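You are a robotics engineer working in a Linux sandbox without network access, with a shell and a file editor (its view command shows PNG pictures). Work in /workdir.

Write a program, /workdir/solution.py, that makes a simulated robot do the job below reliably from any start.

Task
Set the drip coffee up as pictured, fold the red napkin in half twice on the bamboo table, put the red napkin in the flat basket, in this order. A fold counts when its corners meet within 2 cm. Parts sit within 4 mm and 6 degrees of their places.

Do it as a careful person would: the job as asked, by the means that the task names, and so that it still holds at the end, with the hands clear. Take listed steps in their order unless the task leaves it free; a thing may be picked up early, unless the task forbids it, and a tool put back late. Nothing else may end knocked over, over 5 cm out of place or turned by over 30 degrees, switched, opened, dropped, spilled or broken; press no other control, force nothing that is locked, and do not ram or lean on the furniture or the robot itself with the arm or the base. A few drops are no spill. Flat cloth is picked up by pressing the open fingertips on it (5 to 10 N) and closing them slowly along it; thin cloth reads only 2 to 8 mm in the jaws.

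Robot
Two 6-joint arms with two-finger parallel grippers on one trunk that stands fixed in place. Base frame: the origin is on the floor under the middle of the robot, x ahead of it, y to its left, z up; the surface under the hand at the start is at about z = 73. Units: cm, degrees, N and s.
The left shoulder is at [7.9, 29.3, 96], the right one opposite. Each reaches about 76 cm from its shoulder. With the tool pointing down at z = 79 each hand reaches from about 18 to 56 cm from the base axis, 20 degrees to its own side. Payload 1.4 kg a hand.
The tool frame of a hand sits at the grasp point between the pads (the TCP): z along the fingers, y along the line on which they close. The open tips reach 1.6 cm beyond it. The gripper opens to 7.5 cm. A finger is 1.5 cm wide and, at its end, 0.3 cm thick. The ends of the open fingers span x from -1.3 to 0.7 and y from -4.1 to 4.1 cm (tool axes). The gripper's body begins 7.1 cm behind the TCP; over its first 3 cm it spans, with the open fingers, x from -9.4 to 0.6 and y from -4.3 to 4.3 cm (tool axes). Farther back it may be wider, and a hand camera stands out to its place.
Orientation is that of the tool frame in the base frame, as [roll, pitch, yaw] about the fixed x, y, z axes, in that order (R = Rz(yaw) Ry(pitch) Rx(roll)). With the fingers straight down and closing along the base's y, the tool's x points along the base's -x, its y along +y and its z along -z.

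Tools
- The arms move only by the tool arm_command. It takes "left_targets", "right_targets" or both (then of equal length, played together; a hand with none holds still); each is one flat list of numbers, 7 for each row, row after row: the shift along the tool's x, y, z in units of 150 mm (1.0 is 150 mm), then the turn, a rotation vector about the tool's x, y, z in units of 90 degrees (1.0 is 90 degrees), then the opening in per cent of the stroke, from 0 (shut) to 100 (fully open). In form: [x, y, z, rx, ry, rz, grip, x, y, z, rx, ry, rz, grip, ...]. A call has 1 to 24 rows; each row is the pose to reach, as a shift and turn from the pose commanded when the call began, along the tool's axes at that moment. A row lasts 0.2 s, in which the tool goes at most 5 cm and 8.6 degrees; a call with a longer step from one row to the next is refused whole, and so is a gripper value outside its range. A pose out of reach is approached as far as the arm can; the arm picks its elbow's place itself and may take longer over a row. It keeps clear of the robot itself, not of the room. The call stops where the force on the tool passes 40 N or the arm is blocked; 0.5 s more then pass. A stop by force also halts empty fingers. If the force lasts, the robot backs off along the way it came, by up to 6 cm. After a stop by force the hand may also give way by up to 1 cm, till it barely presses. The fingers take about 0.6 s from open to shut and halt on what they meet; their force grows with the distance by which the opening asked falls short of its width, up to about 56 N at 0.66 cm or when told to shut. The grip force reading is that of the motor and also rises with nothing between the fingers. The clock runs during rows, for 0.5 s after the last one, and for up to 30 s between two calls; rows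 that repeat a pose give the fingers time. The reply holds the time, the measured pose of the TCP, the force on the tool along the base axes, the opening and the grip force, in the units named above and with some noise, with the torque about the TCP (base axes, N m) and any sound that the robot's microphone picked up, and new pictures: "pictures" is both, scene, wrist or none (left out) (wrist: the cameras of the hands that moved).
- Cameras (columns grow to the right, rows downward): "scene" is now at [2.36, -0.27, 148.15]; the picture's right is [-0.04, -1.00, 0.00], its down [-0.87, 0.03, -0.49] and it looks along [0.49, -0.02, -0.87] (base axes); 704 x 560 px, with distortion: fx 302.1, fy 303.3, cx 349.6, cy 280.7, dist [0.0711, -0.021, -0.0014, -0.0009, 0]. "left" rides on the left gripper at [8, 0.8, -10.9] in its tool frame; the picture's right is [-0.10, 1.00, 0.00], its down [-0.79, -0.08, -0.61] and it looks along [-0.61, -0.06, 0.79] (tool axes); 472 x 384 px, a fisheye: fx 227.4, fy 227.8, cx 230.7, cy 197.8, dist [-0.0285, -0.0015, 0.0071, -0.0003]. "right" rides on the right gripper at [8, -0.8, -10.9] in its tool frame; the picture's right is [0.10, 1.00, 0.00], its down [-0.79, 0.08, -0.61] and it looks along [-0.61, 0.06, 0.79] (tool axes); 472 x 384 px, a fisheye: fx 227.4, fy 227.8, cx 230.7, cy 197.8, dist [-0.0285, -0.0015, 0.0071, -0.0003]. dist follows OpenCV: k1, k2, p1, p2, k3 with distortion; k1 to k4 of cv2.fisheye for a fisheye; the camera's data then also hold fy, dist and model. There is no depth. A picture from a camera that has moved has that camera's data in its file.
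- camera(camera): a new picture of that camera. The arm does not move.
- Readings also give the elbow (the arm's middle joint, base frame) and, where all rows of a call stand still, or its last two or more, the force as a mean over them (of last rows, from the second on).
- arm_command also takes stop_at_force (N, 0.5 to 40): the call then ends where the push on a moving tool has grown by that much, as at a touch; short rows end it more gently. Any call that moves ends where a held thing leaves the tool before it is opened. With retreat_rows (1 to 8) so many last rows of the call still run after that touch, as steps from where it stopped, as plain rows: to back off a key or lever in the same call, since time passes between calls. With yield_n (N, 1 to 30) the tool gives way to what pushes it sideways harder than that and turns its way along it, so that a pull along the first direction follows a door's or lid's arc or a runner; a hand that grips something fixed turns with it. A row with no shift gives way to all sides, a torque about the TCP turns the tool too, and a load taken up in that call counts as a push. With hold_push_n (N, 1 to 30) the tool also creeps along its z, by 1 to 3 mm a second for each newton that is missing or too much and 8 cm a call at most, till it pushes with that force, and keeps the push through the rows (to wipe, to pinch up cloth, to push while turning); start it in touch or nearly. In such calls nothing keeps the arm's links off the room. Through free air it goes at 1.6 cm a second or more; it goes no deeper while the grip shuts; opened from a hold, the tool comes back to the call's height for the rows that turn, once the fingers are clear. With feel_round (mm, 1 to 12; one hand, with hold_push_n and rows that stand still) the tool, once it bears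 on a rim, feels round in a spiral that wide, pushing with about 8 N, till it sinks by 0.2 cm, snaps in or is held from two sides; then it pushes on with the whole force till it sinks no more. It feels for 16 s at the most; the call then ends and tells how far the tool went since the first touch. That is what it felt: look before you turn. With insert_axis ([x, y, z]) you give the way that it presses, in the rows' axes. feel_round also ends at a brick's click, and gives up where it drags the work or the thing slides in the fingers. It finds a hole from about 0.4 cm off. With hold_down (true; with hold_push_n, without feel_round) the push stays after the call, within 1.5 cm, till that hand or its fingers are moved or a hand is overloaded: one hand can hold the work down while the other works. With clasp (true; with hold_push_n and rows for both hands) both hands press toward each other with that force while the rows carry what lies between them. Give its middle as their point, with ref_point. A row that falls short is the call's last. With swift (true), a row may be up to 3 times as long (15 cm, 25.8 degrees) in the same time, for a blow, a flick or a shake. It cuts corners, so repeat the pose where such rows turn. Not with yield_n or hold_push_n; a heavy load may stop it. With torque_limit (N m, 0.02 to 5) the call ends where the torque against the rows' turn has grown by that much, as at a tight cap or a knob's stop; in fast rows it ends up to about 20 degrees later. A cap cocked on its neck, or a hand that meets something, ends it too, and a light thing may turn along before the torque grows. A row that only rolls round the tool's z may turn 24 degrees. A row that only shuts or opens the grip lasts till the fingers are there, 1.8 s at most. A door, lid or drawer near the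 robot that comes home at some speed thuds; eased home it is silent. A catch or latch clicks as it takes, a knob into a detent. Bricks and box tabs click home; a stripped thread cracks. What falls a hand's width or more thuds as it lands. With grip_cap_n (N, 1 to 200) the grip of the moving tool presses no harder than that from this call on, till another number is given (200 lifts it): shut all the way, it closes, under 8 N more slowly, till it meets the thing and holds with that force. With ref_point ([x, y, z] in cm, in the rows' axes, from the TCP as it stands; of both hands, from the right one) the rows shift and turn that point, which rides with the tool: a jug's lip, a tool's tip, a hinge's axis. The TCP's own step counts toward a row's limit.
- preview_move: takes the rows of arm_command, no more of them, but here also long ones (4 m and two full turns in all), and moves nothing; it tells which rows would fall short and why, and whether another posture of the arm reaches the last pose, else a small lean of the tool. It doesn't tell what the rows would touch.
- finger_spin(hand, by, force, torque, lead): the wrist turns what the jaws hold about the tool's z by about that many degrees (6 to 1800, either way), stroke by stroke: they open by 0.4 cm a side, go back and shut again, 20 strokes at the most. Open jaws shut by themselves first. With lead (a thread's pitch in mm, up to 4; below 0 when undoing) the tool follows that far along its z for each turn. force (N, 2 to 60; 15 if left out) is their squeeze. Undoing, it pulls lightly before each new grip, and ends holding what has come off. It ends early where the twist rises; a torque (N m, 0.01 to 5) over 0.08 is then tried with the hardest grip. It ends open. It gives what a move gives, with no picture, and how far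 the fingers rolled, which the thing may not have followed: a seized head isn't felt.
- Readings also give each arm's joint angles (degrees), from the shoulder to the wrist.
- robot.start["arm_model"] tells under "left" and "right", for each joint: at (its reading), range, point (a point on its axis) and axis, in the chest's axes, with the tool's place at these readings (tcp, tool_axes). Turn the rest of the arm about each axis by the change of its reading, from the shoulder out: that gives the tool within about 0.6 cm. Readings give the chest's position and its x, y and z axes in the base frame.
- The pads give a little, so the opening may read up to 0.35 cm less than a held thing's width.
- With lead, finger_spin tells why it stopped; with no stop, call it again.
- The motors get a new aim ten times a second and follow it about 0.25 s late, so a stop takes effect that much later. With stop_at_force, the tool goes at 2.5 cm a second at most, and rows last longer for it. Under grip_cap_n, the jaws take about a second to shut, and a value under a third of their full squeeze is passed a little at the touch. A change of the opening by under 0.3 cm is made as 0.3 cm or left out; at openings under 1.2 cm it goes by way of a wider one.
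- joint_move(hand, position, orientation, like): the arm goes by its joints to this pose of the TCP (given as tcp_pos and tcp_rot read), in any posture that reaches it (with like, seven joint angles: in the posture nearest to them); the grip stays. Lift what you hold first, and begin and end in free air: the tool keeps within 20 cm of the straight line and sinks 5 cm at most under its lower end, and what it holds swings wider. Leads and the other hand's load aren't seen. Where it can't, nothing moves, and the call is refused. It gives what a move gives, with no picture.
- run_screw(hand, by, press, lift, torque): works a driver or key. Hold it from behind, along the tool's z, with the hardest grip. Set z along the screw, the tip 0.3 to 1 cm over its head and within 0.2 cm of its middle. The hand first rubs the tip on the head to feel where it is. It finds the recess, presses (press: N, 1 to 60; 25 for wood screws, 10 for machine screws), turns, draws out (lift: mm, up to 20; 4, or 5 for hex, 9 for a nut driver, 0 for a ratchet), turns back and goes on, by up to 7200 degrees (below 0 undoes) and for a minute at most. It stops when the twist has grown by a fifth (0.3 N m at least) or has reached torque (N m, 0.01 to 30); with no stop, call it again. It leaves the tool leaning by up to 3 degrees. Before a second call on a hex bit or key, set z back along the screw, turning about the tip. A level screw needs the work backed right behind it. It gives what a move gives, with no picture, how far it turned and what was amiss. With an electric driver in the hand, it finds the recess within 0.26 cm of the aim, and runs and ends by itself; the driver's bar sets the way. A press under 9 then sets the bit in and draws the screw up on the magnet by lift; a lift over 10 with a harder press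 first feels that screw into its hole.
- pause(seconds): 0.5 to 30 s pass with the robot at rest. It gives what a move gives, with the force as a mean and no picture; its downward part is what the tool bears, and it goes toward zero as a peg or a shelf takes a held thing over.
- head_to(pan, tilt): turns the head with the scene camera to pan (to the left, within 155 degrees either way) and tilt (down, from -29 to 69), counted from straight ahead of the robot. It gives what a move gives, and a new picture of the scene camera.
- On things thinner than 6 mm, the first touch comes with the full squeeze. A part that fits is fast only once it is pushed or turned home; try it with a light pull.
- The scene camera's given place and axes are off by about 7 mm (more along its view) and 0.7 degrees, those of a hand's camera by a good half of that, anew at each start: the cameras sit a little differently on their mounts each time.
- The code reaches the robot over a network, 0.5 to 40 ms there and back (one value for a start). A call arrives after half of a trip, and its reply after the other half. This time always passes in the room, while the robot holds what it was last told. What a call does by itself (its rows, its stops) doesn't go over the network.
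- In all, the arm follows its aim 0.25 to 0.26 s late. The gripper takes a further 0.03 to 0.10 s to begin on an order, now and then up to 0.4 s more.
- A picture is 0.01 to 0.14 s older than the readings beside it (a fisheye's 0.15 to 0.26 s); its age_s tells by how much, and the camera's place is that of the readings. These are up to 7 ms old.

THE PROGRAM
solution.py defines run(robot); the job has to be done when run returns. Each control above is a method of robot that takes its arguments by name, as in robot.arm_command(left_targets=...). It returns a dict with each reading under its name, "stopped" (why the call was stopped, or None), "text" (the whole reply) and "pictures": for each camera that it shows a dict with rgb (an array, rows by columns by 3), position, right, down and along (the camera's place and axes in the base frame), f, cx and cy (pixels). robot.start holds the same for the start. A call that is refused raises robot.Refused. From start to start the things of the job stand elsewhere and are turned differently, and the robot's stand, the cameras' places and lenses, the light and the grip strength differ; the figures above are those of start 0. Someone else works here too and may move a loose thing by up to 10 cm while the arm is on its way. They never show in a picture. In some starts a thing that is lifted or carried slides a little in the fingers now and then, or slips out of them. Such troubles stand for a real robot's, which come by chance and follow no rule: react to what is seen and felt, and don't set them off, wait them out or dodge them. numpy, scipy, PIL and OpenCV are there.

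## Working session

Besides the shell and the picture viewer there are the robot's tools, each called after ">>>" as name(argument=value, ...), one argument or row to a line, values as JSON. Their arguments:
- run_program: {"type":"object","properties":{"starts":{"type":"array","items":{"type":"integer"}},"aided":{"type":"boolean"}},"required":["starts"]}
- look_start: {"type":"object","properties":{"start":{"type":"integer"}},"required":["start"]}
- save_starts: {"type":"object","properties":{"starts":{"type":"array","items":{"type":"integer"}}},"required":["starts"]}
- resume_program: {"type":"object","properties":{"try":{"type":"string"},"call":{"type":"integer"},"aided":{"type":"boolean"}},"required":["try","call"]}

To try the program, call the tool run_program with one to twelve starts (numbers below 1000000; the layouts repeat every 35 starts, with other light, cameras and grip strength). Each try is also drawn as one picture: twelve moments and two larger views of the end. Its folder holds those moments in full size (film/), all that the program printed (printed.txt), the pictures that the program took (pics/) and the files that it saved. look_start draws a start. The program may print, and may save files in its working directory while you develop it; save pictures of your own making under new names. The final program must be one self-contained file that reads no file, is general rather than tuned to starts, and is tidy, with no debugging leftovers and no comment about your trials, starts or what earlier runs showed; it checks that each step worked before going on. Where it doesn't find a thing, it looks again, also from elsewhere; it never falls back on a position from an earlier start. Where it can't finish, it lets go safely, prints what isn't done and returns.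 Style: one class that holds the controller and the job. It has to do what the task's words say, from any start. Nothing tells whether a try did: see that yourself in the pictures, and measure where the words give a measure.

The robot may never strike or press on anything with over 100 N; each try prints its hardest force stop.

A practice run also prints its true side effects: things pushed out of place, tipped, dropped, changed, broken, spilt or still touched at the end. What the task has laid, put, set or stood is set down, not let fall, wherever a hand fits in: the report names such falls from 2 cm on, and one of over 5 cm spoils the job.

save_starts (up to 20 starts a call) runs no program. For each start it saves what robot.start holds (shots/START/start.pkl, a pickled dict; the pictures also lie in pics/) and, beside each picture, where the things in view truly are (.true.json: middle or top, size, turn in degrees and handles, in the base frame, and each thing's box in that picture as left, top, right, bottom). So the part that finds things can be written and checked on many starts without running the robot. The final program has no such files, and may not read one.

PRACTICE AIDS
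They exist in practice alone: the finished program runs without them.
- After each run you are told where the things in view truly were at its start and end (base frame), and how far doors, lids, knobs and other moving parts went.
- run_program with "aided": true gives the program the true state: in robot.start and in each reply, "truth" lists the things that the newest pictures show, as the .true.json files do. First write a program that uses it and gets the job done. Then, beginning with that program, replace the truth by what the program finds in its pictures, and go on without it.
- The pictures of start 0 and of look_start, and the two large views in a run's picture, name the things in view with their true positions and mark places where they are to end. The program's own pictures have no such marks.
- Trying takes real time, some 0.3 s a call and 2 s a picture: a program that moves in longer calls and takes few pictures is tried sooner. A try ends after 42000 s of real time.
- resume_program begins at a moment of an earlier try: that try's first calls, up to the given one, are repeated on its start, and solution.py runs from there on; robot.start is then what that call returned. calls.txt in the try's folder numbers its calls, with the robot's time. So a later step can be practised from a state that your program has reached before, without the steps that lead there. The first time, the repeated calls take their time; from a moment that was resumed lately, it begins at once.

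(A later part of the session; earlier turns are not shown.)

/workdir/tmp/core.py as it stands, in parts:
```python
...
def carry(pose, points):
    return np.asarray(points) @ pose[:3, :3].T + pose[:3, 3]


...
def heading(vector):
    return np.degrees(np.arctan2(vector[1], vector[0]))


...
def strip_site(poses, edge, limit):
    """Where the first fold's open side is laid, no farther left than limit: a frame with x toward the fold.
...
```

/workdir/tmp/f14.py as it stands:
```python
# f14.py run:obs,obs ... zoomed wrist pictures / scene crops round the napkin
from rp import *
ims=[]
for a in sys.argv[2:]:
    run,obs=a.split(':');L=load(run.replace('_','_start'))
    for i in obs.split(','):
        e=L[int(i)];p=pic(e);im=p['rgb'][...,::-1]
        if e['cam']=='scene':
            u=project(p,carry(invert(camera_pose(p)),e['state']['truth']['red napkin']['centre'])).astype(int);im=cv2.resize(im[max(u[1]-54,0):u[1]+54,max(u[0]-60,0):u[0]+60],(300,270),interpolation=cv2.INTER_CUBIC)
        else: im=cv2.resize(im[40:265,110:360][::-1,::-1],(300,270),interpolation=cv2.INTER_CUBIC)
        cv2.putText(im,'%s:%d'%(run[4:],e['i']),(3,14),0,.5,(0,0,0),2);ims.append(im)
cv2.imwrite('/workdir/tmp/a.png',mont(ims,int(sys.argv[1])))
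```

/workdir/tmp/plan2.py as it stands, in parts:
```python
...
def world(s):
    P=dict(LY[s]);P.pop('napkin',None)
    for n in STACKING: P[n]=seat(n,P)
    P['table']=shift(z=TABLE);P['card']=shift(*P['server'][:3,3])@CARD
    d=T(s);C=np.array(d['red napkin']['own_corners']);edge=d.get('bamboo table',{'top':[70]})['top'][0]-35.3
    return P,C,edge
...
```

```bash
cd /workdir/tmp; cat sm.py; python3 sm.py 037; python3 sm.py 038
```

```text
# sm.py RUN [tags]: per start, offsets (along, out, z) in the packet's own frame: 0-3, 1-2, 2-3
from rp import *
for d in sorted(glob.glob('/workdir/runs/'+sys.argv[1]+'*')):
    L=load(d.split('/')[-1]);o=open(d+'/out.txt').read();k=d.split('start')[-1];print(k,o.split('\n')[0][:90],[l[3:50] for l in o.split('\n') if l[:2]=='>>'][:8],o.split('\n')[-4][14:70] if 'Traceback' in o else '')
    S={};last=None
    for e in L:
        t=e['state']['truth'].get('red napkin');w=e['where'].split('>');w[0]={'draw_into_basket':'stow'}.get(w[0],w[0])
        if not t or t['lies_open']>.9: continue
        if 'survey' in w:
            if last: S[{'first_fold':'F1','second_fold':'F2','stow':'END'}[last]]=e
            last=None
        elif w[0] in('first_fold','second_fold','stow'): last=w[0]
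        if 'survey' in w: pass
        elif w[0].startswith('second') and w[-1]=='smooth' and e['cam']=='left': S.setdefault('opn',e)
        elif w[0].startswith('second') and 'smooth' in w and w[-1]=='rise' and e['cam']=='left': S.setdefault('smo',e)
        elif w[0]=='stow' and w[-1]=='rise': S['pin']=e
    for tag,e in S.items():
        if len(sys.argv)>2 and tag not in sys.argv[2:]: continue
        t=e['state']['truth']['red napkin'];C=np.array(t['own_corners']);f=lambda v:'%4.1f,%4.1f,%4.1f'%tuple(v@R)
        a=heading(C[3]-C[2]) if tag=='F1' else heading((C[3]+C[0])/2-t['centre'])-45;R=turn(2,a)[:3,:3]
        print('   %-3s#%d a%3.0f 0-3 %s | 1-2 %s'%(tag,e['i'],a,f(C[0]-C[3]),f(C[1]-C[2])),'' if tag=='F1' else '| 2-3 %s MAX %.1f xy %.1f'%(f(C[2]-C[3]),norm(C[:,None]-C,axis=2).max(),norm(C[:,None,:2]-C[:,:2],axis=2).max()))
735 {'coffee': 0} ['the napkin does not lie fit for folding', 'the napkin does not lie fit for folding', 'the napkin does not lie fit for folding', 'the napkin does not lie fit for folding', 'the napkin does not lie fit for folding', 'the napkin does not lie fit for folding', 'Not done: folding the napkin, putting the napki'] 
   F1 #30 a 23 0-3  2.2,-5.7,-1.0 | 1-2 15.5, 0.1, 2.4 
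736 {'coffee': 0, 'low1': 2, 'way1': ((8, 6.5), (3, 3.2)), 'fore2': 4.5} ["the napkin's corner is not where it was", "the napkin's corner is not where it was", "the napkin's corner is not where it was", "the napkin's corner is not where it was", "the napkin's corner is not where it was", "the napkin's corner is not where it was", 'Not done: putting the napkin in the basket'] 
   F1 #30 a  9 0-3  0.9,-2.3, 0.6 | 1-2  1.5,-1.4, 0.3 
   opn#57 a 10 0-3  0.8,-1.3, 0.0 | 1-2  0.2, 0.5,-1.4 | 2-3 -0.2,-0.3, 1.5 MAX 2.1 xy 1.7
   smo#60 a 13 0-3  0.8,-1.2, 0.0 | 1-2 -1.1, 0.8, 0.1 | 2-3  1.1,-0.5, 0.0 MAX 1.7 xy 1.7
   F2 #62 a 13 0-3  0.8,-1.2, 0.0 | 1-2 -1.1, 0.8, 0.1 | 2-3  1.1,-0.5, 0.0 MAX 1.7 xy 1.7
   END#87 a 13 0-3  0.8,-1.2, 0.0 | 1-2 -1.1, 0.8, 0.1 | 2-3  1.1,-0.5, 0.0 MAX 1.7 xy 1.7
737 {'coffee': 0, 'low1': 2, 'way1': ((8, 6.5), (3, 3.2)), 'inset3': 4.5} ["the napkin's corner is not where it was", "the napkin's corner is not where it was", "the napkin's corner is not where it was", "the napkin's corner is not where it was", "the napkin's corner is not where it was", '                                              ^'] upt: cap
   F1 #30 a  9 0-3  1.1,-2.5, 0.6 | 1-2  2.1,-1.3, 0.5 
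   opn#57 a 33 0-3  1.7,-2.0, 0.0 | 1-2 -1.1,-0.9,-1.4 | 2-3 -0.6,-0.8, 2.4 MAX 3.5 xy 3.4
   smo#60 a 36 0-3  1.7,-1.6, 0.0 | 1-2 -2.4,-1.0, 0.1 | 2-3  0.6,-0.6, 0.3 MAX 3.5 xy 3.4
   F2 #62 a 36 0-3  1.7,-1.6, 0.0 | 1-2 -2.4,-1.0, 0.1 | 2-3  0.6,-0.6, 0.3 MAX 3.5 xy 3.4
   END#90 a 35 0-3  1.7,-1.7, 0.0 | 1-2 -2.3,-1.1, 0.1 | 2-3  0.6,-0.5, 0.3 MAX 3.5 xy 3.5
740 {'coffee': 0, 'low1': 2, 'way1': ((8, 6.5), (3, 3.2)), 'fore2': 4.5, 'inset3': 4.5} ['the napkin does not lie in the basket', '                                              ^'] upt: cap
   F1 #30 a 13 0-3  0.5,-2.6, 0.6 | 1-2  1.2,-1.8, 0.1 
   opn#57 a 16 0-3  0.9,-1.9, 0.1 | 1-2  1.4,-1.0,-0.6 | 2-3 -1.2,-0.3, 1.1 MAX 2.9 xy 2.7
   smo#60 a 18 0-3  0.9,-1.8, 0.0 | 1-2  0.9,-0.9,-0.2 | 2-3 -1.0, 0.4, 0.3 MAX 2.9 xy 2.9
   F2 #62 a 18 0-3  0.9,-1.8, 0.0 | 1-2  0.9,-0.9,-0.2 | 2-3 -1.0, 0.4, 0.3 MAX 2.9 xy 2.9
   pin#79 a 58 0-3  0.5,-1.2,-1.1 | 1-2 -0.9, 0.1,-0.6 | 2-3 -10.8,-18.1,-0.5 MAX 21.5 xy 21.5
   END#81 a 58 0-3  0.5,-1.2,-1.1 | 1-2 -0.8, 0.1,-0.6 | 2-3 -10.9,-18.2,-0.5 MAX 21.5 xy 21.5
741 {'coffee': 0, 'low1': 2, 'way1': ((8, 6.5), (3, 3.2)), 'up1': 10, 'hold1': (5.4, 3.5), 'fo ["the napkin's corner is not where it was", "the napkin's corner is not where it was", "the napkin's corner is not where it was", "the napkin's corner is not where it was", "the napkin's corner is not where it was", "the napkin's corner is not where it was", 'Not done: putting the napkin in the basket'] 
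   F1 #30 a 11 0-3  1.3,-4.4, 1.3 | 1-2  2.4,-1.6, 0.4 
   opn#57 a  6 0-3  1.7,-3.3, 0.3 | 1-2 -0.3,-0.4, 0.1 | 2-3  0.2,-0.7, 0.6 MAX 3.7 xy 3.7
   smo#60 a  8 0-3  1.8,-3.3, 0.1 | 1-2 -0.8,-0.5, 0.2 | 2-3  0.9,-0.6, 0.1 MAX 3.7 xy 3.7
   F2 #62 a  8 0-3  1.8,-3.3, 0.1 | 1-2 -0.8,-0.5, 0.2 | 2-3  0.9,-0.6, 0.1 MAX 3.7 xy 3.7
   END#87 a  8 0-3  1.8,-3.3, 0.1 | 1-2 -0.8,-0.5, 0.2 | 2-3  0.9,-0.6, 0.1 MAX 3.7 xy 3.7
742 {'coffee': 0, 'low1': 2, 'way1': ((8, 6.5), (3, 3.2)), 'up1': 10, 'hold1': (5.4, 3.5), 'fo ["the napkin's corner is not where it was", "the napkin's corner is not where it was", "the napkin's corner is not where it was", "the napkin's corner is not where it was", "the napkin's corner is not where it was", "the napkin's corner is not where it was", 'Not done: putting the napkin in the basket'] 
   F1 #30 a 12 0-3  0.3,-3.1, 0.3 | 1-2  1.7,-1.2, 0.2 
   opn#57 a 15 0-3  0.4,-2.3, 0.0 | 1-2  2.9,-0.4,-0.9 | 2-3 -2.9, 0.5, 1.1 MAX 4.5 xy 4.3
   smo#60 a 17 0-3  0.5,-2.0, 0.0 | 1-2  0.1,-0.8,-0.7 | 2-3 -0.1, 1.3, 0.8 MAX 3.5 xy 3.4
   F2 #62 a 17 0-3  0.5,-2.0, 0.0 | 1-2  0.1,-0.8,-0.7 | 2-3 -0.1, 1.3, 0.8 MAX 3.5 xy 3.4
   END#87 a 17 0-3  0.5,-2.0, 0.0 | 1-2  0.1,-0.8,-0.7 | 2-3 -0.1, 1.3, 0.8 MAX 3.5 xy 3.4
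744 {'coffee': 0, 'fore2': 4.5, 'inset3': 4.5} ["the napkin's corner is not where it was", "the napkin's corner is not where it was", "the napkin's corner is not where it was", "the napkin's corner is not where it was", "the napkin's corner is not where it was", '                                              ^'] upt: cap
   F1 #30 a 11 0-3  1.0,-0.9, 0.2 | 1-2  1.6,-0.3, 0.3 
   opn#57 a 18 0-3  1.1,-0.1, 0.0 | 1-2  0.3, 2.2,-0.1 | 2-3 -0.0,-2.6, 1.6 MAX 3.2 xy 2.7
   smo#60 a 20 0-3  1.0, 0.1, 0.0 | 1-2 -0.0, 2.2, 0.3 | 2-3  0.4,-2.6, 0.6 MAX 2.8 xy 2.7
   F2 #62 a 20 0-3  1.0, 0.1, 0.0 | 1-2 -0.0, 2.2, 0.3 | 2-3  0.4,-2.6, 0.6 MAX 2.8 xy 2.7
   END#90 a 10 0-3  1.1, 0.0, 0.0 | 1-2 -0.1, 2.5, 0.6 | 2-3  0.6,-2.8, 0.3 MAX 2.9 xy 2.9
747 {'coffee': 0, 'inset3': 4.5} ["the napkin's corner is not where it was", "the napkin's corner is not where it was", "the napkin's corner is not where it was", "the napkin's corner is not where it was", "the napkin's corner is not where it was", "the napkin's corner is not where it was", 'Not done: putting the napkin in the basket'] 
   F1 #30 a  8 0-3  0.8,-1.1, 0.2 | 1-2  1.7,-0.2, 0.3 
   opn#57 a  9 0-3  1.0,-0.7, 0.0 | 1-2  0.0, 2.2, 0.2 | 2-3  0.5,-2.2, 0.9 MAX 2.4 xy 2.2
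   smo#60 a 10 0-3  1.0,-0.6, 0.0 | 1-2 -0.3, 2.4, 0.4 | 2-3  0.9,-2.2, 0.4 MAX 2.4 xy 2.4
   F2 #62 a 10 0-3  1.0,-0.6, 0.0 | 1-2 -0.3, 2.4, 0.4 | 2-3  0.9,-2.2, 0.4 MAX 2.4 xy 2.4
   END#90 a 12 0-3  1.0,-0.5, 0.0 | 1-2 -0.6, 2.4, 0.7 | 2-3  1.2,-2.2, 0.1 MAX 2.6 xy 2.5
751 {'coffee': 0, 'low1': 2, 'way1': ((8, 6.5), (3, 3.2))} ["the napkin's corner is not where it was", "the napkin's corner is not where it was", "the napkin's corner is not where it was", "the napkin's corner is not where it was", "the napkin's corner is not where it was", '                                              ^'] upt: cap
   F1 #30 a  9 0-3  0.7,-2.5, 0.4 | 1-2  1.3,-1.8, 0.3 
   opn#57 a 14 0-3  0.9,-1.9, 0.1 | 1-2  1.7, 0.6,-2.4 | 2-3 -1.9,-1.1, 2.5 MAX 3.8 xy 2.9
   smo#60 a 16 0-3  1.0,-1.7, 0.1 | 1-2  0.2,-0.3, 0.1 | 2-3 -0.5, 0.1, 0.0 MAX 2.4 xy 2.4
   F2 #62 a 16 0-3  1.0,-1.7, 0.1 | 1-2  0.2,-0.3, 0.1 | 2-3 -0.5, 0.1, 0.0 MAX 2.4 xy 2.4
   END#90 a 17 0-3  0.9,-1.7, 0.1 | 1-2  0.3,-0.5, 0.1 | 2-3 -0.5, 0.4, 0.0 MAX 2.6 xy 2.6
752 {'coffee': 0, 'low1': 2, 'way1': ((8, 6.5), (3, 3.2)), 'up1': 10, 'hold1': (5.4, 3.5), 'in ["the napkin's corner is not where it was", "the napkin's corner is not where it was", "the napkin's corner is not where it was", "the napkin's corner is not where it was", "the napkin's corner is not where it was", "the napkin's corner is not where it was", 'Not done: putting the napkin in the basket'] 
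   F1 #30 a 11 0-3  0.1,-2.7, 1.0 | 1-2  1.3,-2.1, 0.3 
   opn#57 a 13 0-3  0.2,-1.4, 0.2 | 1-2  1.6,-1.7,-0.1 | 2-3 -0.3, 0.1, 0.5 MAX 2.3 xy 2.3
   smo#60 a 17 0-3  0.1,-1.3, 0.1 | 1-2  1.3,-2.0, 0.0 | 2-3 -0.0, 0.3, 0.0 MAX 2.3 xy 2.3
   F2 #62 a 17 0-3  0.1,-1.3, 0.1 | 1-2  1.3,-2.0, 0.0 | 2-3 -0.0, 0.3, 0.0 MAX 2.3 xy 2.3
   END#90 a  7 0-3  0.1,-1.4, 0.1 | 1-2  1.3,-1.9, 0.0 | 2-3  0.0, 0.2, 0.0 MAX 2.3 xy 2.3
756 {'coffee': 0, 'low1': 2, 'way1': ((8, 6.5), (3, 3.2)), 'up1': 10, 'hold1': (5.4, 3.5)} ["the napkin's corner is not where it was", "the napkin's corner is not where it was", "the napkin's corner is not where it was", "the napkin's corner is not where it was", "the napkin's corner is not where it was", "the napkin's corner is not where it was", 'Not done: putting the napkin in the basket'] 
   F1 #30 a  7 0-3 -1.4,-3.5, 2.5 | 1-2  1.3,-2.5, 0.2 
   opn#57 a 13 0-3  0.2,-2.6, 0.9 | 1-2  3.3,-1.7,-0.8 | 2-3 -1.7,-0.3, 2.1 MAX 3.8 xy 3.7
   smo#60 a 15 0-3  0.3,-2.4, 0.1 | 1-2  0.6,-1.8,-0.8 | 2-3  1.1,-0.0, 0.8 MAX 2.6 xy 2.6
   F2 #62 a 15 0-3  0.3,-2.4, 0.1 | 1-2  0.6,-1.8,-0.8 | 2-3  1.1,-0.0, 0.8 MAX 2.6 xy 2.6
   END#87 a 15 0-3  0.3,-2.4, 0.1 | 1-2  0.6,-1.8,-0.8 | 2-3  1.1,-0.0, 0.8 MAX 2.6 xy 2.6
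758 {'coffee': 0, 'fore2': 4.5} ['the arm did not get to where it was sent', "the napkin's corner is not where it was", "the napkin's corner is not where it was", "the napkin's corner is not where it was", "the napkin's corner is not where it was", "the napkin's corner is not where it was", "the napkin's corner is not where it was", 'Not done: putting the napkin in the basket'] 
   F1 #30 a  9 0-3  1.1,-2.2, 0.4 | 1-2  2.9,-1.1, 1.8 
   opn#57 a  2 0-3  1.6,-1.6, 0.2 | 1-2  0.9, 0.9,-1.0 | 2-3 -1.0,-1.2, 1.5 MAX 2.9 xy 2.6
   smo#60 a  5 0-3  1.6,-1.0, 0.1 | 1-2  0.0, 1.2,-0.5 | 2-3 -0.1,-1.1, 1.1 MAX 2.1 xy 2.1
   F2 #62 a  5 0-3  1.6,-1.0, 0.1 | 1-2  0.0, 1.2,-0.5 | 2-3 -0.1,-1.1, 1.1 MAX 2.1 xy 2.1
   END#87 a  5 0-3  1.6,-1.0, 0.1 | 1-2  0.0, 1.2,-0.5 | 2-3 -0.1,-1.1, 1.1 MAX 2.1 xy 2.1
770 {} ['the fingers did not catch the napkin', 'Done.'] 
   F1 #157 a  9 0-3  0.3,-1.2, 0.1 | 1-2  0.9,-1.6, 0.3 
   F2 #203 a 20 0-3  0.6,-0.0, 0.1 | 1-2  0.5, 1.0, 0.0 | 2-3  1.1, 0.2, 0.2 MAX 2.0 xy 2.0
   opn#198 a 19 0-3  0.5, 0.0, 0.0 | 1-2  1.8, 0.7,-2.3 | 2-3 -0.3, 0.2, 2.3 MAX 3.0 xy 2.0
   smo#201 a 20 0-3  0.6,-0.0, 0.1 | 1-2  0.5, 1.0, 0.0 | 2-3  1.1, 0.2, 0.2 MAX 2.0 xy 2.0
   pin#220 a 76 0-3  0.5,-1.5, 0.0 | 1-2  2.4,-0.0, 0.2 | 2-3 -8.0,-20.3, 0.5 MAX 21.8 xy 21.8
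   END#222 a 76 0-3  0.5,-1.5, 0.0 | 1-2  2.4,-0.0, 0.2 | 2-3 -8.0,-20.3, 0.5 MAX 21.8 xy 21.8
772 {'inset3': 4.5} ['the napkin does not lie in the basket', 'Not done: putting the napkin in the basket'] 
   F1 #110 a 10 0-3  0.1,-1.5, 0.1 | 1-2  1.1,-1.4, 0.2 
   opn#137 a 24 0-3  0.7, 0.1, 0.0 | 1-2  1.0, 0.2,-0.6 | 2-3 -0.4,-0.0, 0.7 MAX 1.4 xy 1.2
   smo#140 a 27 0-3  2.1,-0.8, 0.0 | 1-2  0.3, 0.6,-0.3 | 2-3  2.7,-1.8, 0.3 MAX 3.2 xy 3.2
   F2 #142 a 27 0-3  2.1,-0.8, 0.0 | 1-2  0.3, 0.6,-0.3 | 2-3  2.7,-1.8, 0.3 MAX 3.2 xy 3.2
   pin#159 a 22 0-3 -0.0, 1.5, 0.0 | 1-2  0.3, 0.5, 0.0 | 2-3 -6.2,-15.2, 0.4 MAX 17.8 xy 17.8
   END#161 a 22 0-3 -0.0, 1.5, 0.0 | 1-2  0.3, 0.5, 0.0 | 2-3 -6.2,-15.2, 0.4 MAX 17.8 xy 17.8
773 {'deep3': 7.2, 'iron': 0} ['the fingers did not catch the napkin', 'the napkin does not lie in the basket', 'Not done: putting the napkin in the basket'] 
   F1 #120 a  9 0-3  0.4,-0.8, 0.4 | 1-2  1.0,-1.3, 0.3 
   F2 #166 a 15 0-3  0.5,-0.0, 0.1 | 1-2  0.6, 1.5,-0.4 | 2-3  0.8,-0.2, 0.5 MAX 1.9 xy 1.9
   opn#161 a 13 0-3  0.5,-0.0, 0.1 | 1-2  0.7, 1.7,-0.9 | 2-3  0.6,-0.6, 1.0 MAX 2.0 xy 1.8
   smo#164 a 15 0-3  0.5,-0.0, 0.1 | 1-2  0.6, 1.5,-0.4 | 2-3  0.8,-0.2, 0.5 MAX 1.9 xy 1.9
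   pin#173 a 15 0-3  0.6, 0.2, 0.0 | 1-2 -0.0, 2.2,-0.1 | 2-3  1.7,-1.6, 0.1 MAX 2.4 xy 2.4
   END#180 a 80 0-3  0.8,-1.3,-0.1 | 1-2  1.1,-0.3,-0.1 | 2-3 -9.7,-22.1, 0.4 MAX 24.1 xy 24.1
776 {'gap3': 6.5, 'deep3': 9.5, 'iron': 0} ['Done.'] 
   F1 #109 a 11 0-3  0.9,-1.9, 0.6 | 1-2  1.2,-1.1, 0.4 
   opn#136 a 14 0-3  0.8,-0.3, 0.0 | 1-2  1.0, 0.7,-0.2 | 2-3 -0.4,-1.2, 0.5 MAX 1.6 xy 1.5
   smo#139 a 15 0-3  0.8,-0.2, 0.0 | 1-2  0.8,-0.0,-0.1 | 2-3 -0.1,-0.5, 0.2 MAX 1.0 xy 0.9
   F2 #141 a 15 0-3  0.8,-0.2, 0.0 | 1-2  0.8,-0.0,-0.1 | 2-3 -0.1,-0.5, 0.2 MAX 1.0 xy 0.9
   pin#148 a  9 0-3  1.3,-1.3, 0.0 | 1-2  0.7, 0.2,-0.2 | 2-3  0.4,-1.8, 0.5 MAX 2.0 xy 2.0
   END#155 a 21 0-3  2.9,-14.5, 0.4 | 1-2  0.5, 0.0,-0.1 | 2-3  2.2,-14.3, 0.9 MAX 14.8 xy 14.8
777 {} ['the tumbler has been moved', 'Done.'] 
   F1 #139 a 13 0-3 -0.4,-0.6, 0.1 | 1-2  0.9,-1.0, 0.5 
   opn#166 a 30 0-3 -0.2,-0.4, 0.1 | 1-2  5.9, 1.8,-3.9 | 2-3 -5.2,-1.6, 3.9 MAX 7.3 xy 6.2
   smo#169 a 31 0-3 -0.2,-0.3, 0.1 | 1-2 -0.7, 1.8, 0.0 | 2-3  1.7,-1.4, 0.0 MAX 2.2 xy 2.2
   F2 #171 a 31 0-3 -0.2,-0.3, 0.1 | 1-2 -0.7, 1.8, 0.0 | 2-3  1.7,-1.4, 0.0 MAX 2.2 xy 2.2
   pin#185 a 20 0-3  2.7,-13.3, 0.4 | 1-2  0.1, 0.2,-0.1 | 2-3  3.9,-13.0, 0.5 MAX 13.6 xy 13.5
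   END#187 a 20 0-3  2.7,-13.3, 0.4 | 1-2  0.1, 0.2,-0.1 | 2-3  3.9,-13.0, 0.5 MAX 13.6 xy 13.5
778 {'inset3': 4.5} ['the lid does not go into its place', 'the napkin does not lie in the basket', 'Not done: putting the napkin in the basket'] 
   F1 #189 a  8 0-3 -0.1,-1.1, 0.2 | 1-2  0.8,-1.8, 0.2 
   opn#216 a 12 0-3  0.0,-0.3, 0.0 | 1-2  0.9,-2.8, 2.1 | 2-3 -1.3, 0.7, 1.6 MAX 4.3 xy 3.0
   smo#219 a 14 0-3  0.1,-0.2, 0.0 | 1-2  2.3,-2.4, 1.5 | 2-3 -0.6, 1.0, 0.0 MAX 3.7 xy 3.3
   F2 #221 a 14 0-3  0.1,-0.2, 0.0 | 1-2  2.3,-2.4, 1.5 | 2-3 -0.6, 1.0, 0.0 MAX 3.7 xy 3.3
   pin#238 a 76 0-3 -0.0,-1.1, 0.0 | 1-2 -1.5,-0.5,-0.2 | 2-3 -9.2,-20.0, 0.5 MAX 23.1 xy 23.1
   END#240 a 76 0-3 -0.0,-1.1, 0.0 | 1-2 -1.5,-0.5,-0.2 | 2-3 -9.2,-20.0, 0.5 MAX 23.1 xy 23.1
779 {'deep3': 7.2, 'iron': 0} ['the napkin does not lie in the basket', 'Not done: putting the napkin in the basket'] 
   F1 #115 a  9 0-3  0.1,-0.8, 0.9 | 1-2  1.0,-1.4, 0.3 
   opn#142 a 14 0-3  0.7,-0.1, 0.0 | 1-2  1.4, 0.9,-0.5 | 2-3 -0.6,-0.7, 0.7 MAX 1.7 xy 1.6
   smo#145 a 16 0-3  0.8, 0.1, 0.0 | 1-2  0.1, 0.9,-1.0 | 2-3  0.9,-0.6, 1.2 MAX 1.6 xy 1.0
   F2 #147 a 16 0-3  0.8, 0.1, 0.0 | 1-2  0.1, 0.9,-1.0 | 2-3  0.9,-0.6, 1.2 MAX 1.6 xy 1.0
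   pin#157 a 11 0-3  0.7, 0.2, 0.0 | 1-2 -0.6, 2.1,-0.7 | 2-3  1.5,-1.5, 0.8 MAX 2.3 xy 2.2
   END#164 a 24 0-3 -3.7, 4.1,-1.2 | 1-2  2.9, 8.0, 0.5 | 2-3 -5.5,-12.0,-0.4 MAX 16.2 xy 16.2
783 {'gap3': 6.5, 'deep3': 9.5, 'iron': 0} ['Done.'] 
   F1 #105 a  9 0-3 -0.2,-0.8, 0.1 | 1-2  0.6,-2.4, 0.5 
   opn#132 a 20 0-3 -0.1, 0.3, 0.2 | 1-2  4.4,-3.2,-1.2 | 2-3 -2.4, 0.6, 1.2 MAX 5.6 xy 5.4
   smo#135 a 21 0-3 -0.1, 0.3, 0.1 | 1-2  2.8,-1.6,-1.2 | 2-3 -0.6,-0.2, 1.2 MAX 3.5 xy 3.2
   F2 #137 a 21 0-3 -0.1, 0.3, 0.1 | 1-2  2.8,-1.6,-1.2 | 2-3 -0.6,-0.2, 1.2 MAX 3.5 xy 3.2
   pin#147 a 17 0-3  0.9,-2.1, 0.0 | 1-2  2.5,-2.0, 0.4 | 2-3  0.1,-2.1, 1.1 MAX 5.1 xy 4.9
   END#154 a 23 0-3  2.1,-14.9, 0.4 | 1-2  1.1,-3.3,-0.9 | 2-3  1.8,-14.1, 1.4 MAX 17.7 xy 17.7
786 {} ['the napkin does not lie in the basket', 'Not done: putting the napkin in the basket'] 
   F1 #104 a 12 0-3  1.0,-1.9, 0.6 | 1-2  1.6,-0.3, 0.4 
   opn#131 a 16 0-3  1.3,-0.5, 0.0 | 1-2  1.0, 2.2,-0.1 | 2-3  0.3,-1.4, 0.6 MAX 2.4 xy 2.4
   smo#134 a 17 0-3  1.3,-0.4, 0.0 | 1-2 -1.1, 3.5, 0.6 | 2-3  2.4,-2.6, 0.0 MAX 3.7 xy 3.7
   F2 #136 a 17 0-3  1.3,-0.4, 0.0 | 1-2 -1.1, 3.5, 0.6 | 2-3  2.4,-2.6, 0.0 MAX 3.7 xy 3.7
   pin#153 a 51 0-3  0.7,-0.2,-0.1 | 1-2  3.7, 5.4, 0.7 | 2-3 -7.0,-20.1, 0.3 MAX 21.4 xy 21.4
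   END#155 a 51 0-3  0.7,-0.2,-0.1 | 1-2  3.7, 5.4, 0.7 | 2-3 -7.0,-20.1, 0.3 MAX 21.4 xy 21.4
792 {'inset3': 4.5} ['the napkin does not lie in the basket', 'Not done: putting the napkin in the basket'] 
   F1 #151 a  9 0-3  0.1,-1.3, 0.2 | 1-2  1.1,-2.1, 0.2 
   opn#178 a 11 0-3 -0.2, 0.0, 0.1 | 1-2  2.9,-1.4,-0.9 | 2-3 -1.9, 1.1, 0.9 MAX 3.3 xy 3.2
   smo#181 a 13 0-3 -0.1, 0.0, 0.1 | 1-2  3.2,-1.6,-0.4 | 2-3 -1.6, 1.3, 0.6 MAX 3.6 xy 3.6
   F2 #183 a 13 0-3 -0.1, 0.0, 0.1 | 1-2  3.2,-1.6,-0.4 | 2-3 -1.6, 1.3, 0.6 MAX 3.6 xy 3.6
   pin#200 a 46 0-3  2.6, 1.4, 0.2 | 1-2  6.2, 6.9,-0.4 | 2-3 -7.0,-17.4, 0.5 MAX 21.1 xy 21.1
   END#202 a 46 0-3  2.6, 1.4, 0.2 | 1-2  6.2, 6.9,-0.4 | 2-3 -7.0,-17.4, 0.5 MAX 21.1 xy 21.1
796 {'deep3': 7.2, 'iron': 0} ['the phin slipped out of the fingers', 'the phin has been moved', 'the phin slipped out of the fingers', 'the napkin does not lie in the basket', 'Not done: putting the napkin in the basket'] 
   F1 #128 a  7 0-3 -0.5,-0.1, 1.1 | 1-2  2.2,-0.5, 1.9 
   opn#155 a 16 0-3  0.1, 0.4, 1.0 | 1-2  3.2, 0.4,-0.8 | 2-3 -2.1,-0.0, 0.8 MAX 3.4 xy 3.3
   smo#158 a 18 0-3  0.4, 0.6, 0.4 | 1-2  2.6,-0.1,-0.7 | 2-3 -0.5, 0.5, 0.7 MAX 2.7 xy 2.6
   F2 #160 a 18 0-3  0.4, 0.6, 0.4 | 1-2  2.6,-0.1,-0.7 | 2-3 -0.5, 0.5, 0.7 MAX 2.7 xy 2.6
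   pin#167 a 21 0-3  0.5, 0.6, 0.5 | 1-2  3.2,-0.0,-0.8 | 2-3 -1.7,-0.8, 0.8 MAX 3.3 xy 3.2
   END#174 a 72 0-3  1.6,-1.2, 1.1 | 1-2  1.7,-2.3,-0.4 | 2-3 -8.3,-15.8, 0.6 MAX 19.2 xy 19.2
799 {'gap3': 6.5, 'deep3': 9.5, 'iron': 0} ['the phin slipped out of the fingers', 'the press is not between the fingers', 'Done.'] 
   F1 #145 a  7 0-3 -0.7,-3.2, 0.1 | 1-2  2.2, 0.3, 0.4 
   opn#172 a 15 0-3  0.0,-3.3, 0.0 | 1-2  2.7, 1.9,-1.8 | 2-3 -2.8, 0.3, 2.2 MAX 5.5 xy 5.4
   smo#175 a 17 0-3  0.1,-3.4, 0.0 | 1-2 -1.5, 1.4, 0.0 | 2-3  0.9, 1.3, 0.7 MAX 6.1 xy 6.1
   F2 #177 a 17 0-3  0.1,-3.4, 0.0 | 1-2 -1.5, 1.4, 0.0 | 2-3  0.9, 1.3, 0.7 MAX 6.1 xy 6.1
   pin#187 a  2 0-3  0.2,-3.1,-0.1 | 1-2 -1.7, 2.6,-0.4 | 2-3  2.5,-0.9, 1.0 MAX 4.9 xy 4.8
   END#194 a 12 0-3  3.5,-17.4, 0.4 | 1-2 -0.5, 2.9, 0.4 | 2-3  7.0,-13.7, 0.8 MAX 17.7 xy 17.7
```

```bash
cd /workdir/tmp; python3 f14.py 6 041_805:29,32,63,69,74,85 041_814:37,40,71,77,82,76 041_831:37,40,71,77,82,76 041_821:31,34,65,85,90,84
```

```text
(no output)
```

View /workdir/tmp/a.png

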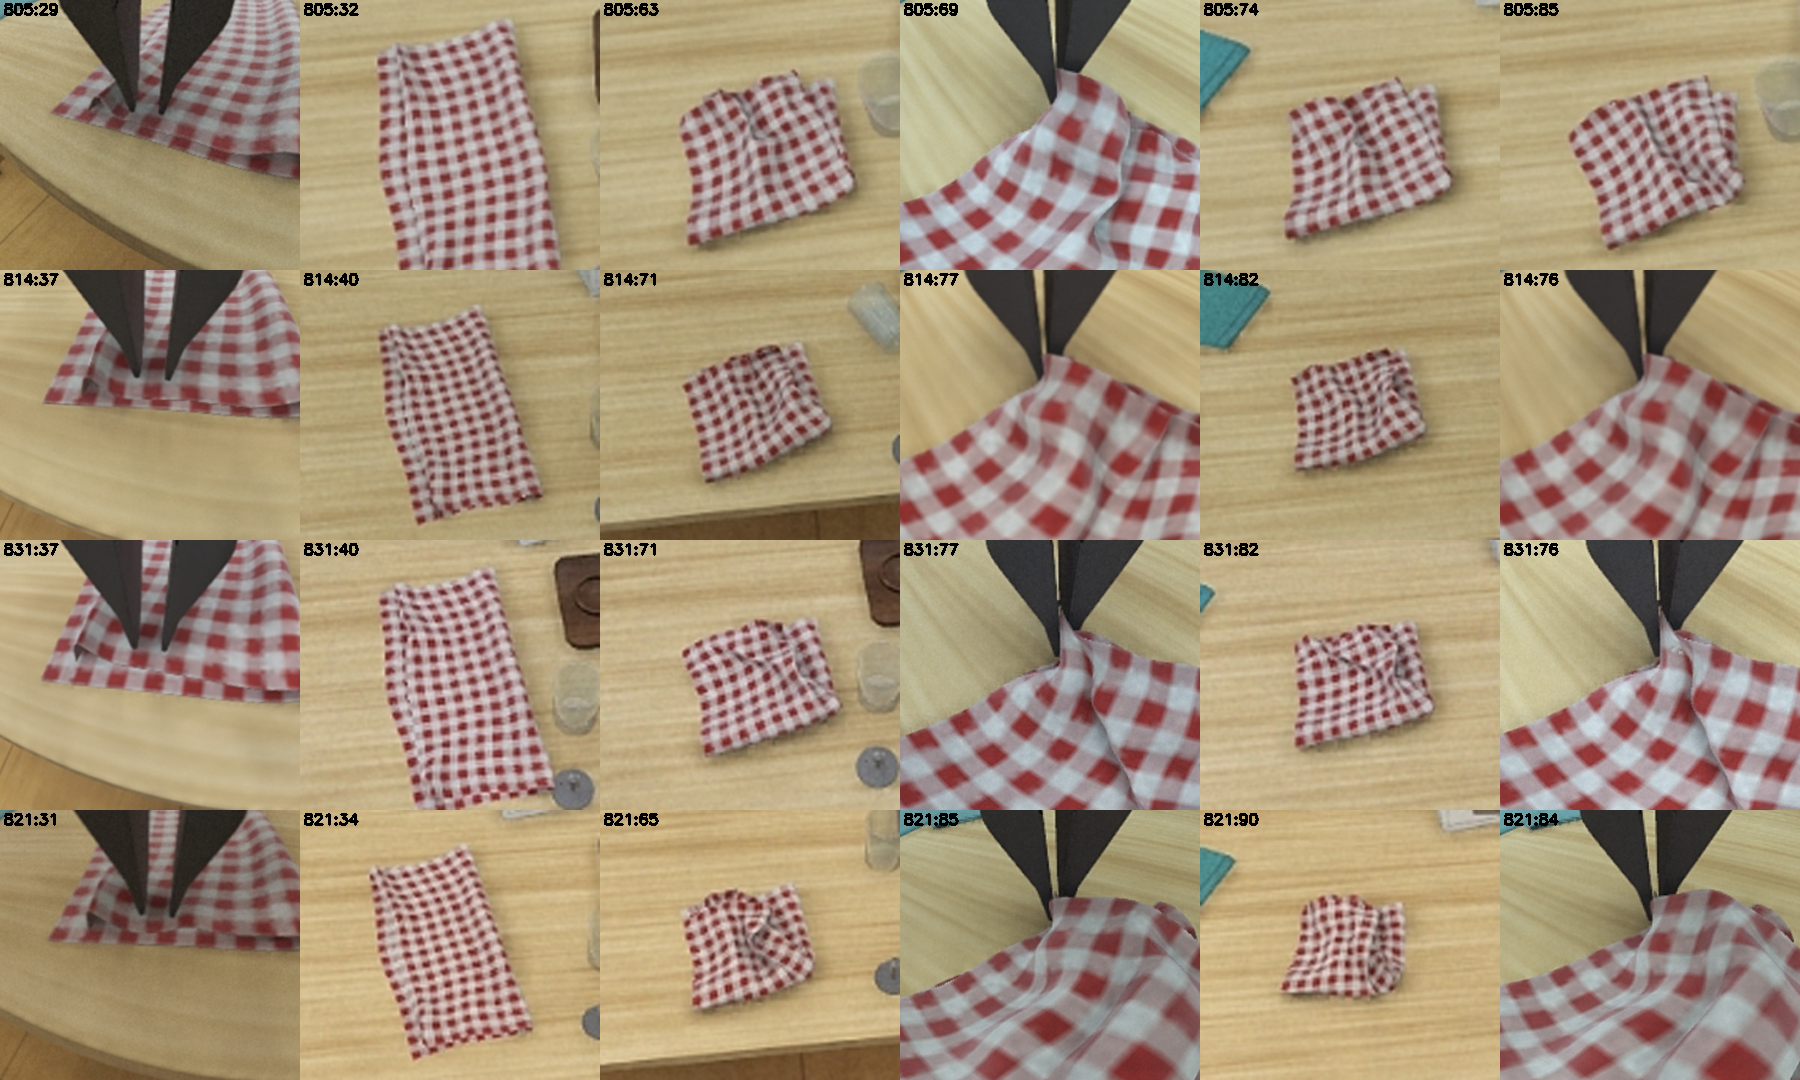

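```bash
cd /workdir
cp -r src tmp/src_v15; cd tmp; cat > geo.py <<'E'
from plan2 import *
for k in range(35):
    P,C,edge=world(k);S=strip_site(P,edge,C[:,1].max());B=carry(S,[7,15,0])[0]-max(47,edge+18)
    m=carry(S,[7.5,7.5-B,0]);sv=P['server'];o=carry(sv,[[x,y,0] for x in(-8.5,8.5) for y in(-6.8,6.8)]);b=P['basket']
    print(k,'edge %.0f'%edge,'packet',m[:2],'h%.0f'%heading(S[:2,1]),'srv x+%.0f y %.0f..%.0f'%(o[:,0].min()-edge,o[:,1].min(),o[:,1].max()),'tumb',P['tumbler'][:2,3],'bask x+%.0f'%(b[0,3]-edge),b[:2,3],'%.0f'%((heading(b[:2,0])+45)%90-45))
E
python3 geo.py; grep -n "basket" ../src/20_shapes.py; grep -n "def withdraw" -A12 ../src/60_coffee.py
```

```text
32:    'basket': [(WICKER, 1, 1.7, 0.16, 0, 0, 8.23, 8.23), (WICKER, -1, 1.45, 2.15, 0, 0, 8.3, 8.3)],
58:    'basket': [(3.0, 0.4, 0.72, -0.05, 0.02), (6.0, 0.4, 0.72, -0.05, 0.02)],
23:    def withdraw(self, hand, rise, **options):
24-        """Draws a hand back from a thing: upward, and along the fingers where they lean."""
25-        start = self.tool(hand)
26-        back = -start[:3, 2] * [1, 1, 0]
27-        self.go(hand, shift(*(back * rise * 0.7)) @ shift(z=rise) @ start, speed=1.5, **options)
28-
29-    def grasp(self, name, hand, grip, width, above):
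30-        """Comes down on a thing and closes the fingers on it; grip gives the hand's pose from the thing's."""
31-        def goal(rise=0.0):
32-            return shift(z=rise) @ grip(self.pose(name))
33-
34-        self.park('left' if hand == 'right' else 'right')
35-        planned = self.pose(name)[:3, 3]Traceback (most recent call last):
  File "/workdir/tmp/geo.py", line 3, in <module>
    P,C,edge=world(k);S=strip_site(P,edge,C[:,1].max());B=carry(S,[7,15,0])[0]-max(47,edge+18)
                        ~~~~~~~~~~^^^^^^^^^^^^^^^^^^^^^
  File "/workdir/tmp/core.py", line 842, in strip_site
    site = shift(max(edge + V['margin'], 26) - carry(site, area[:, :3])[:, 0].min()) @ site
                            ^
NameError: name 'V' is not defined
```

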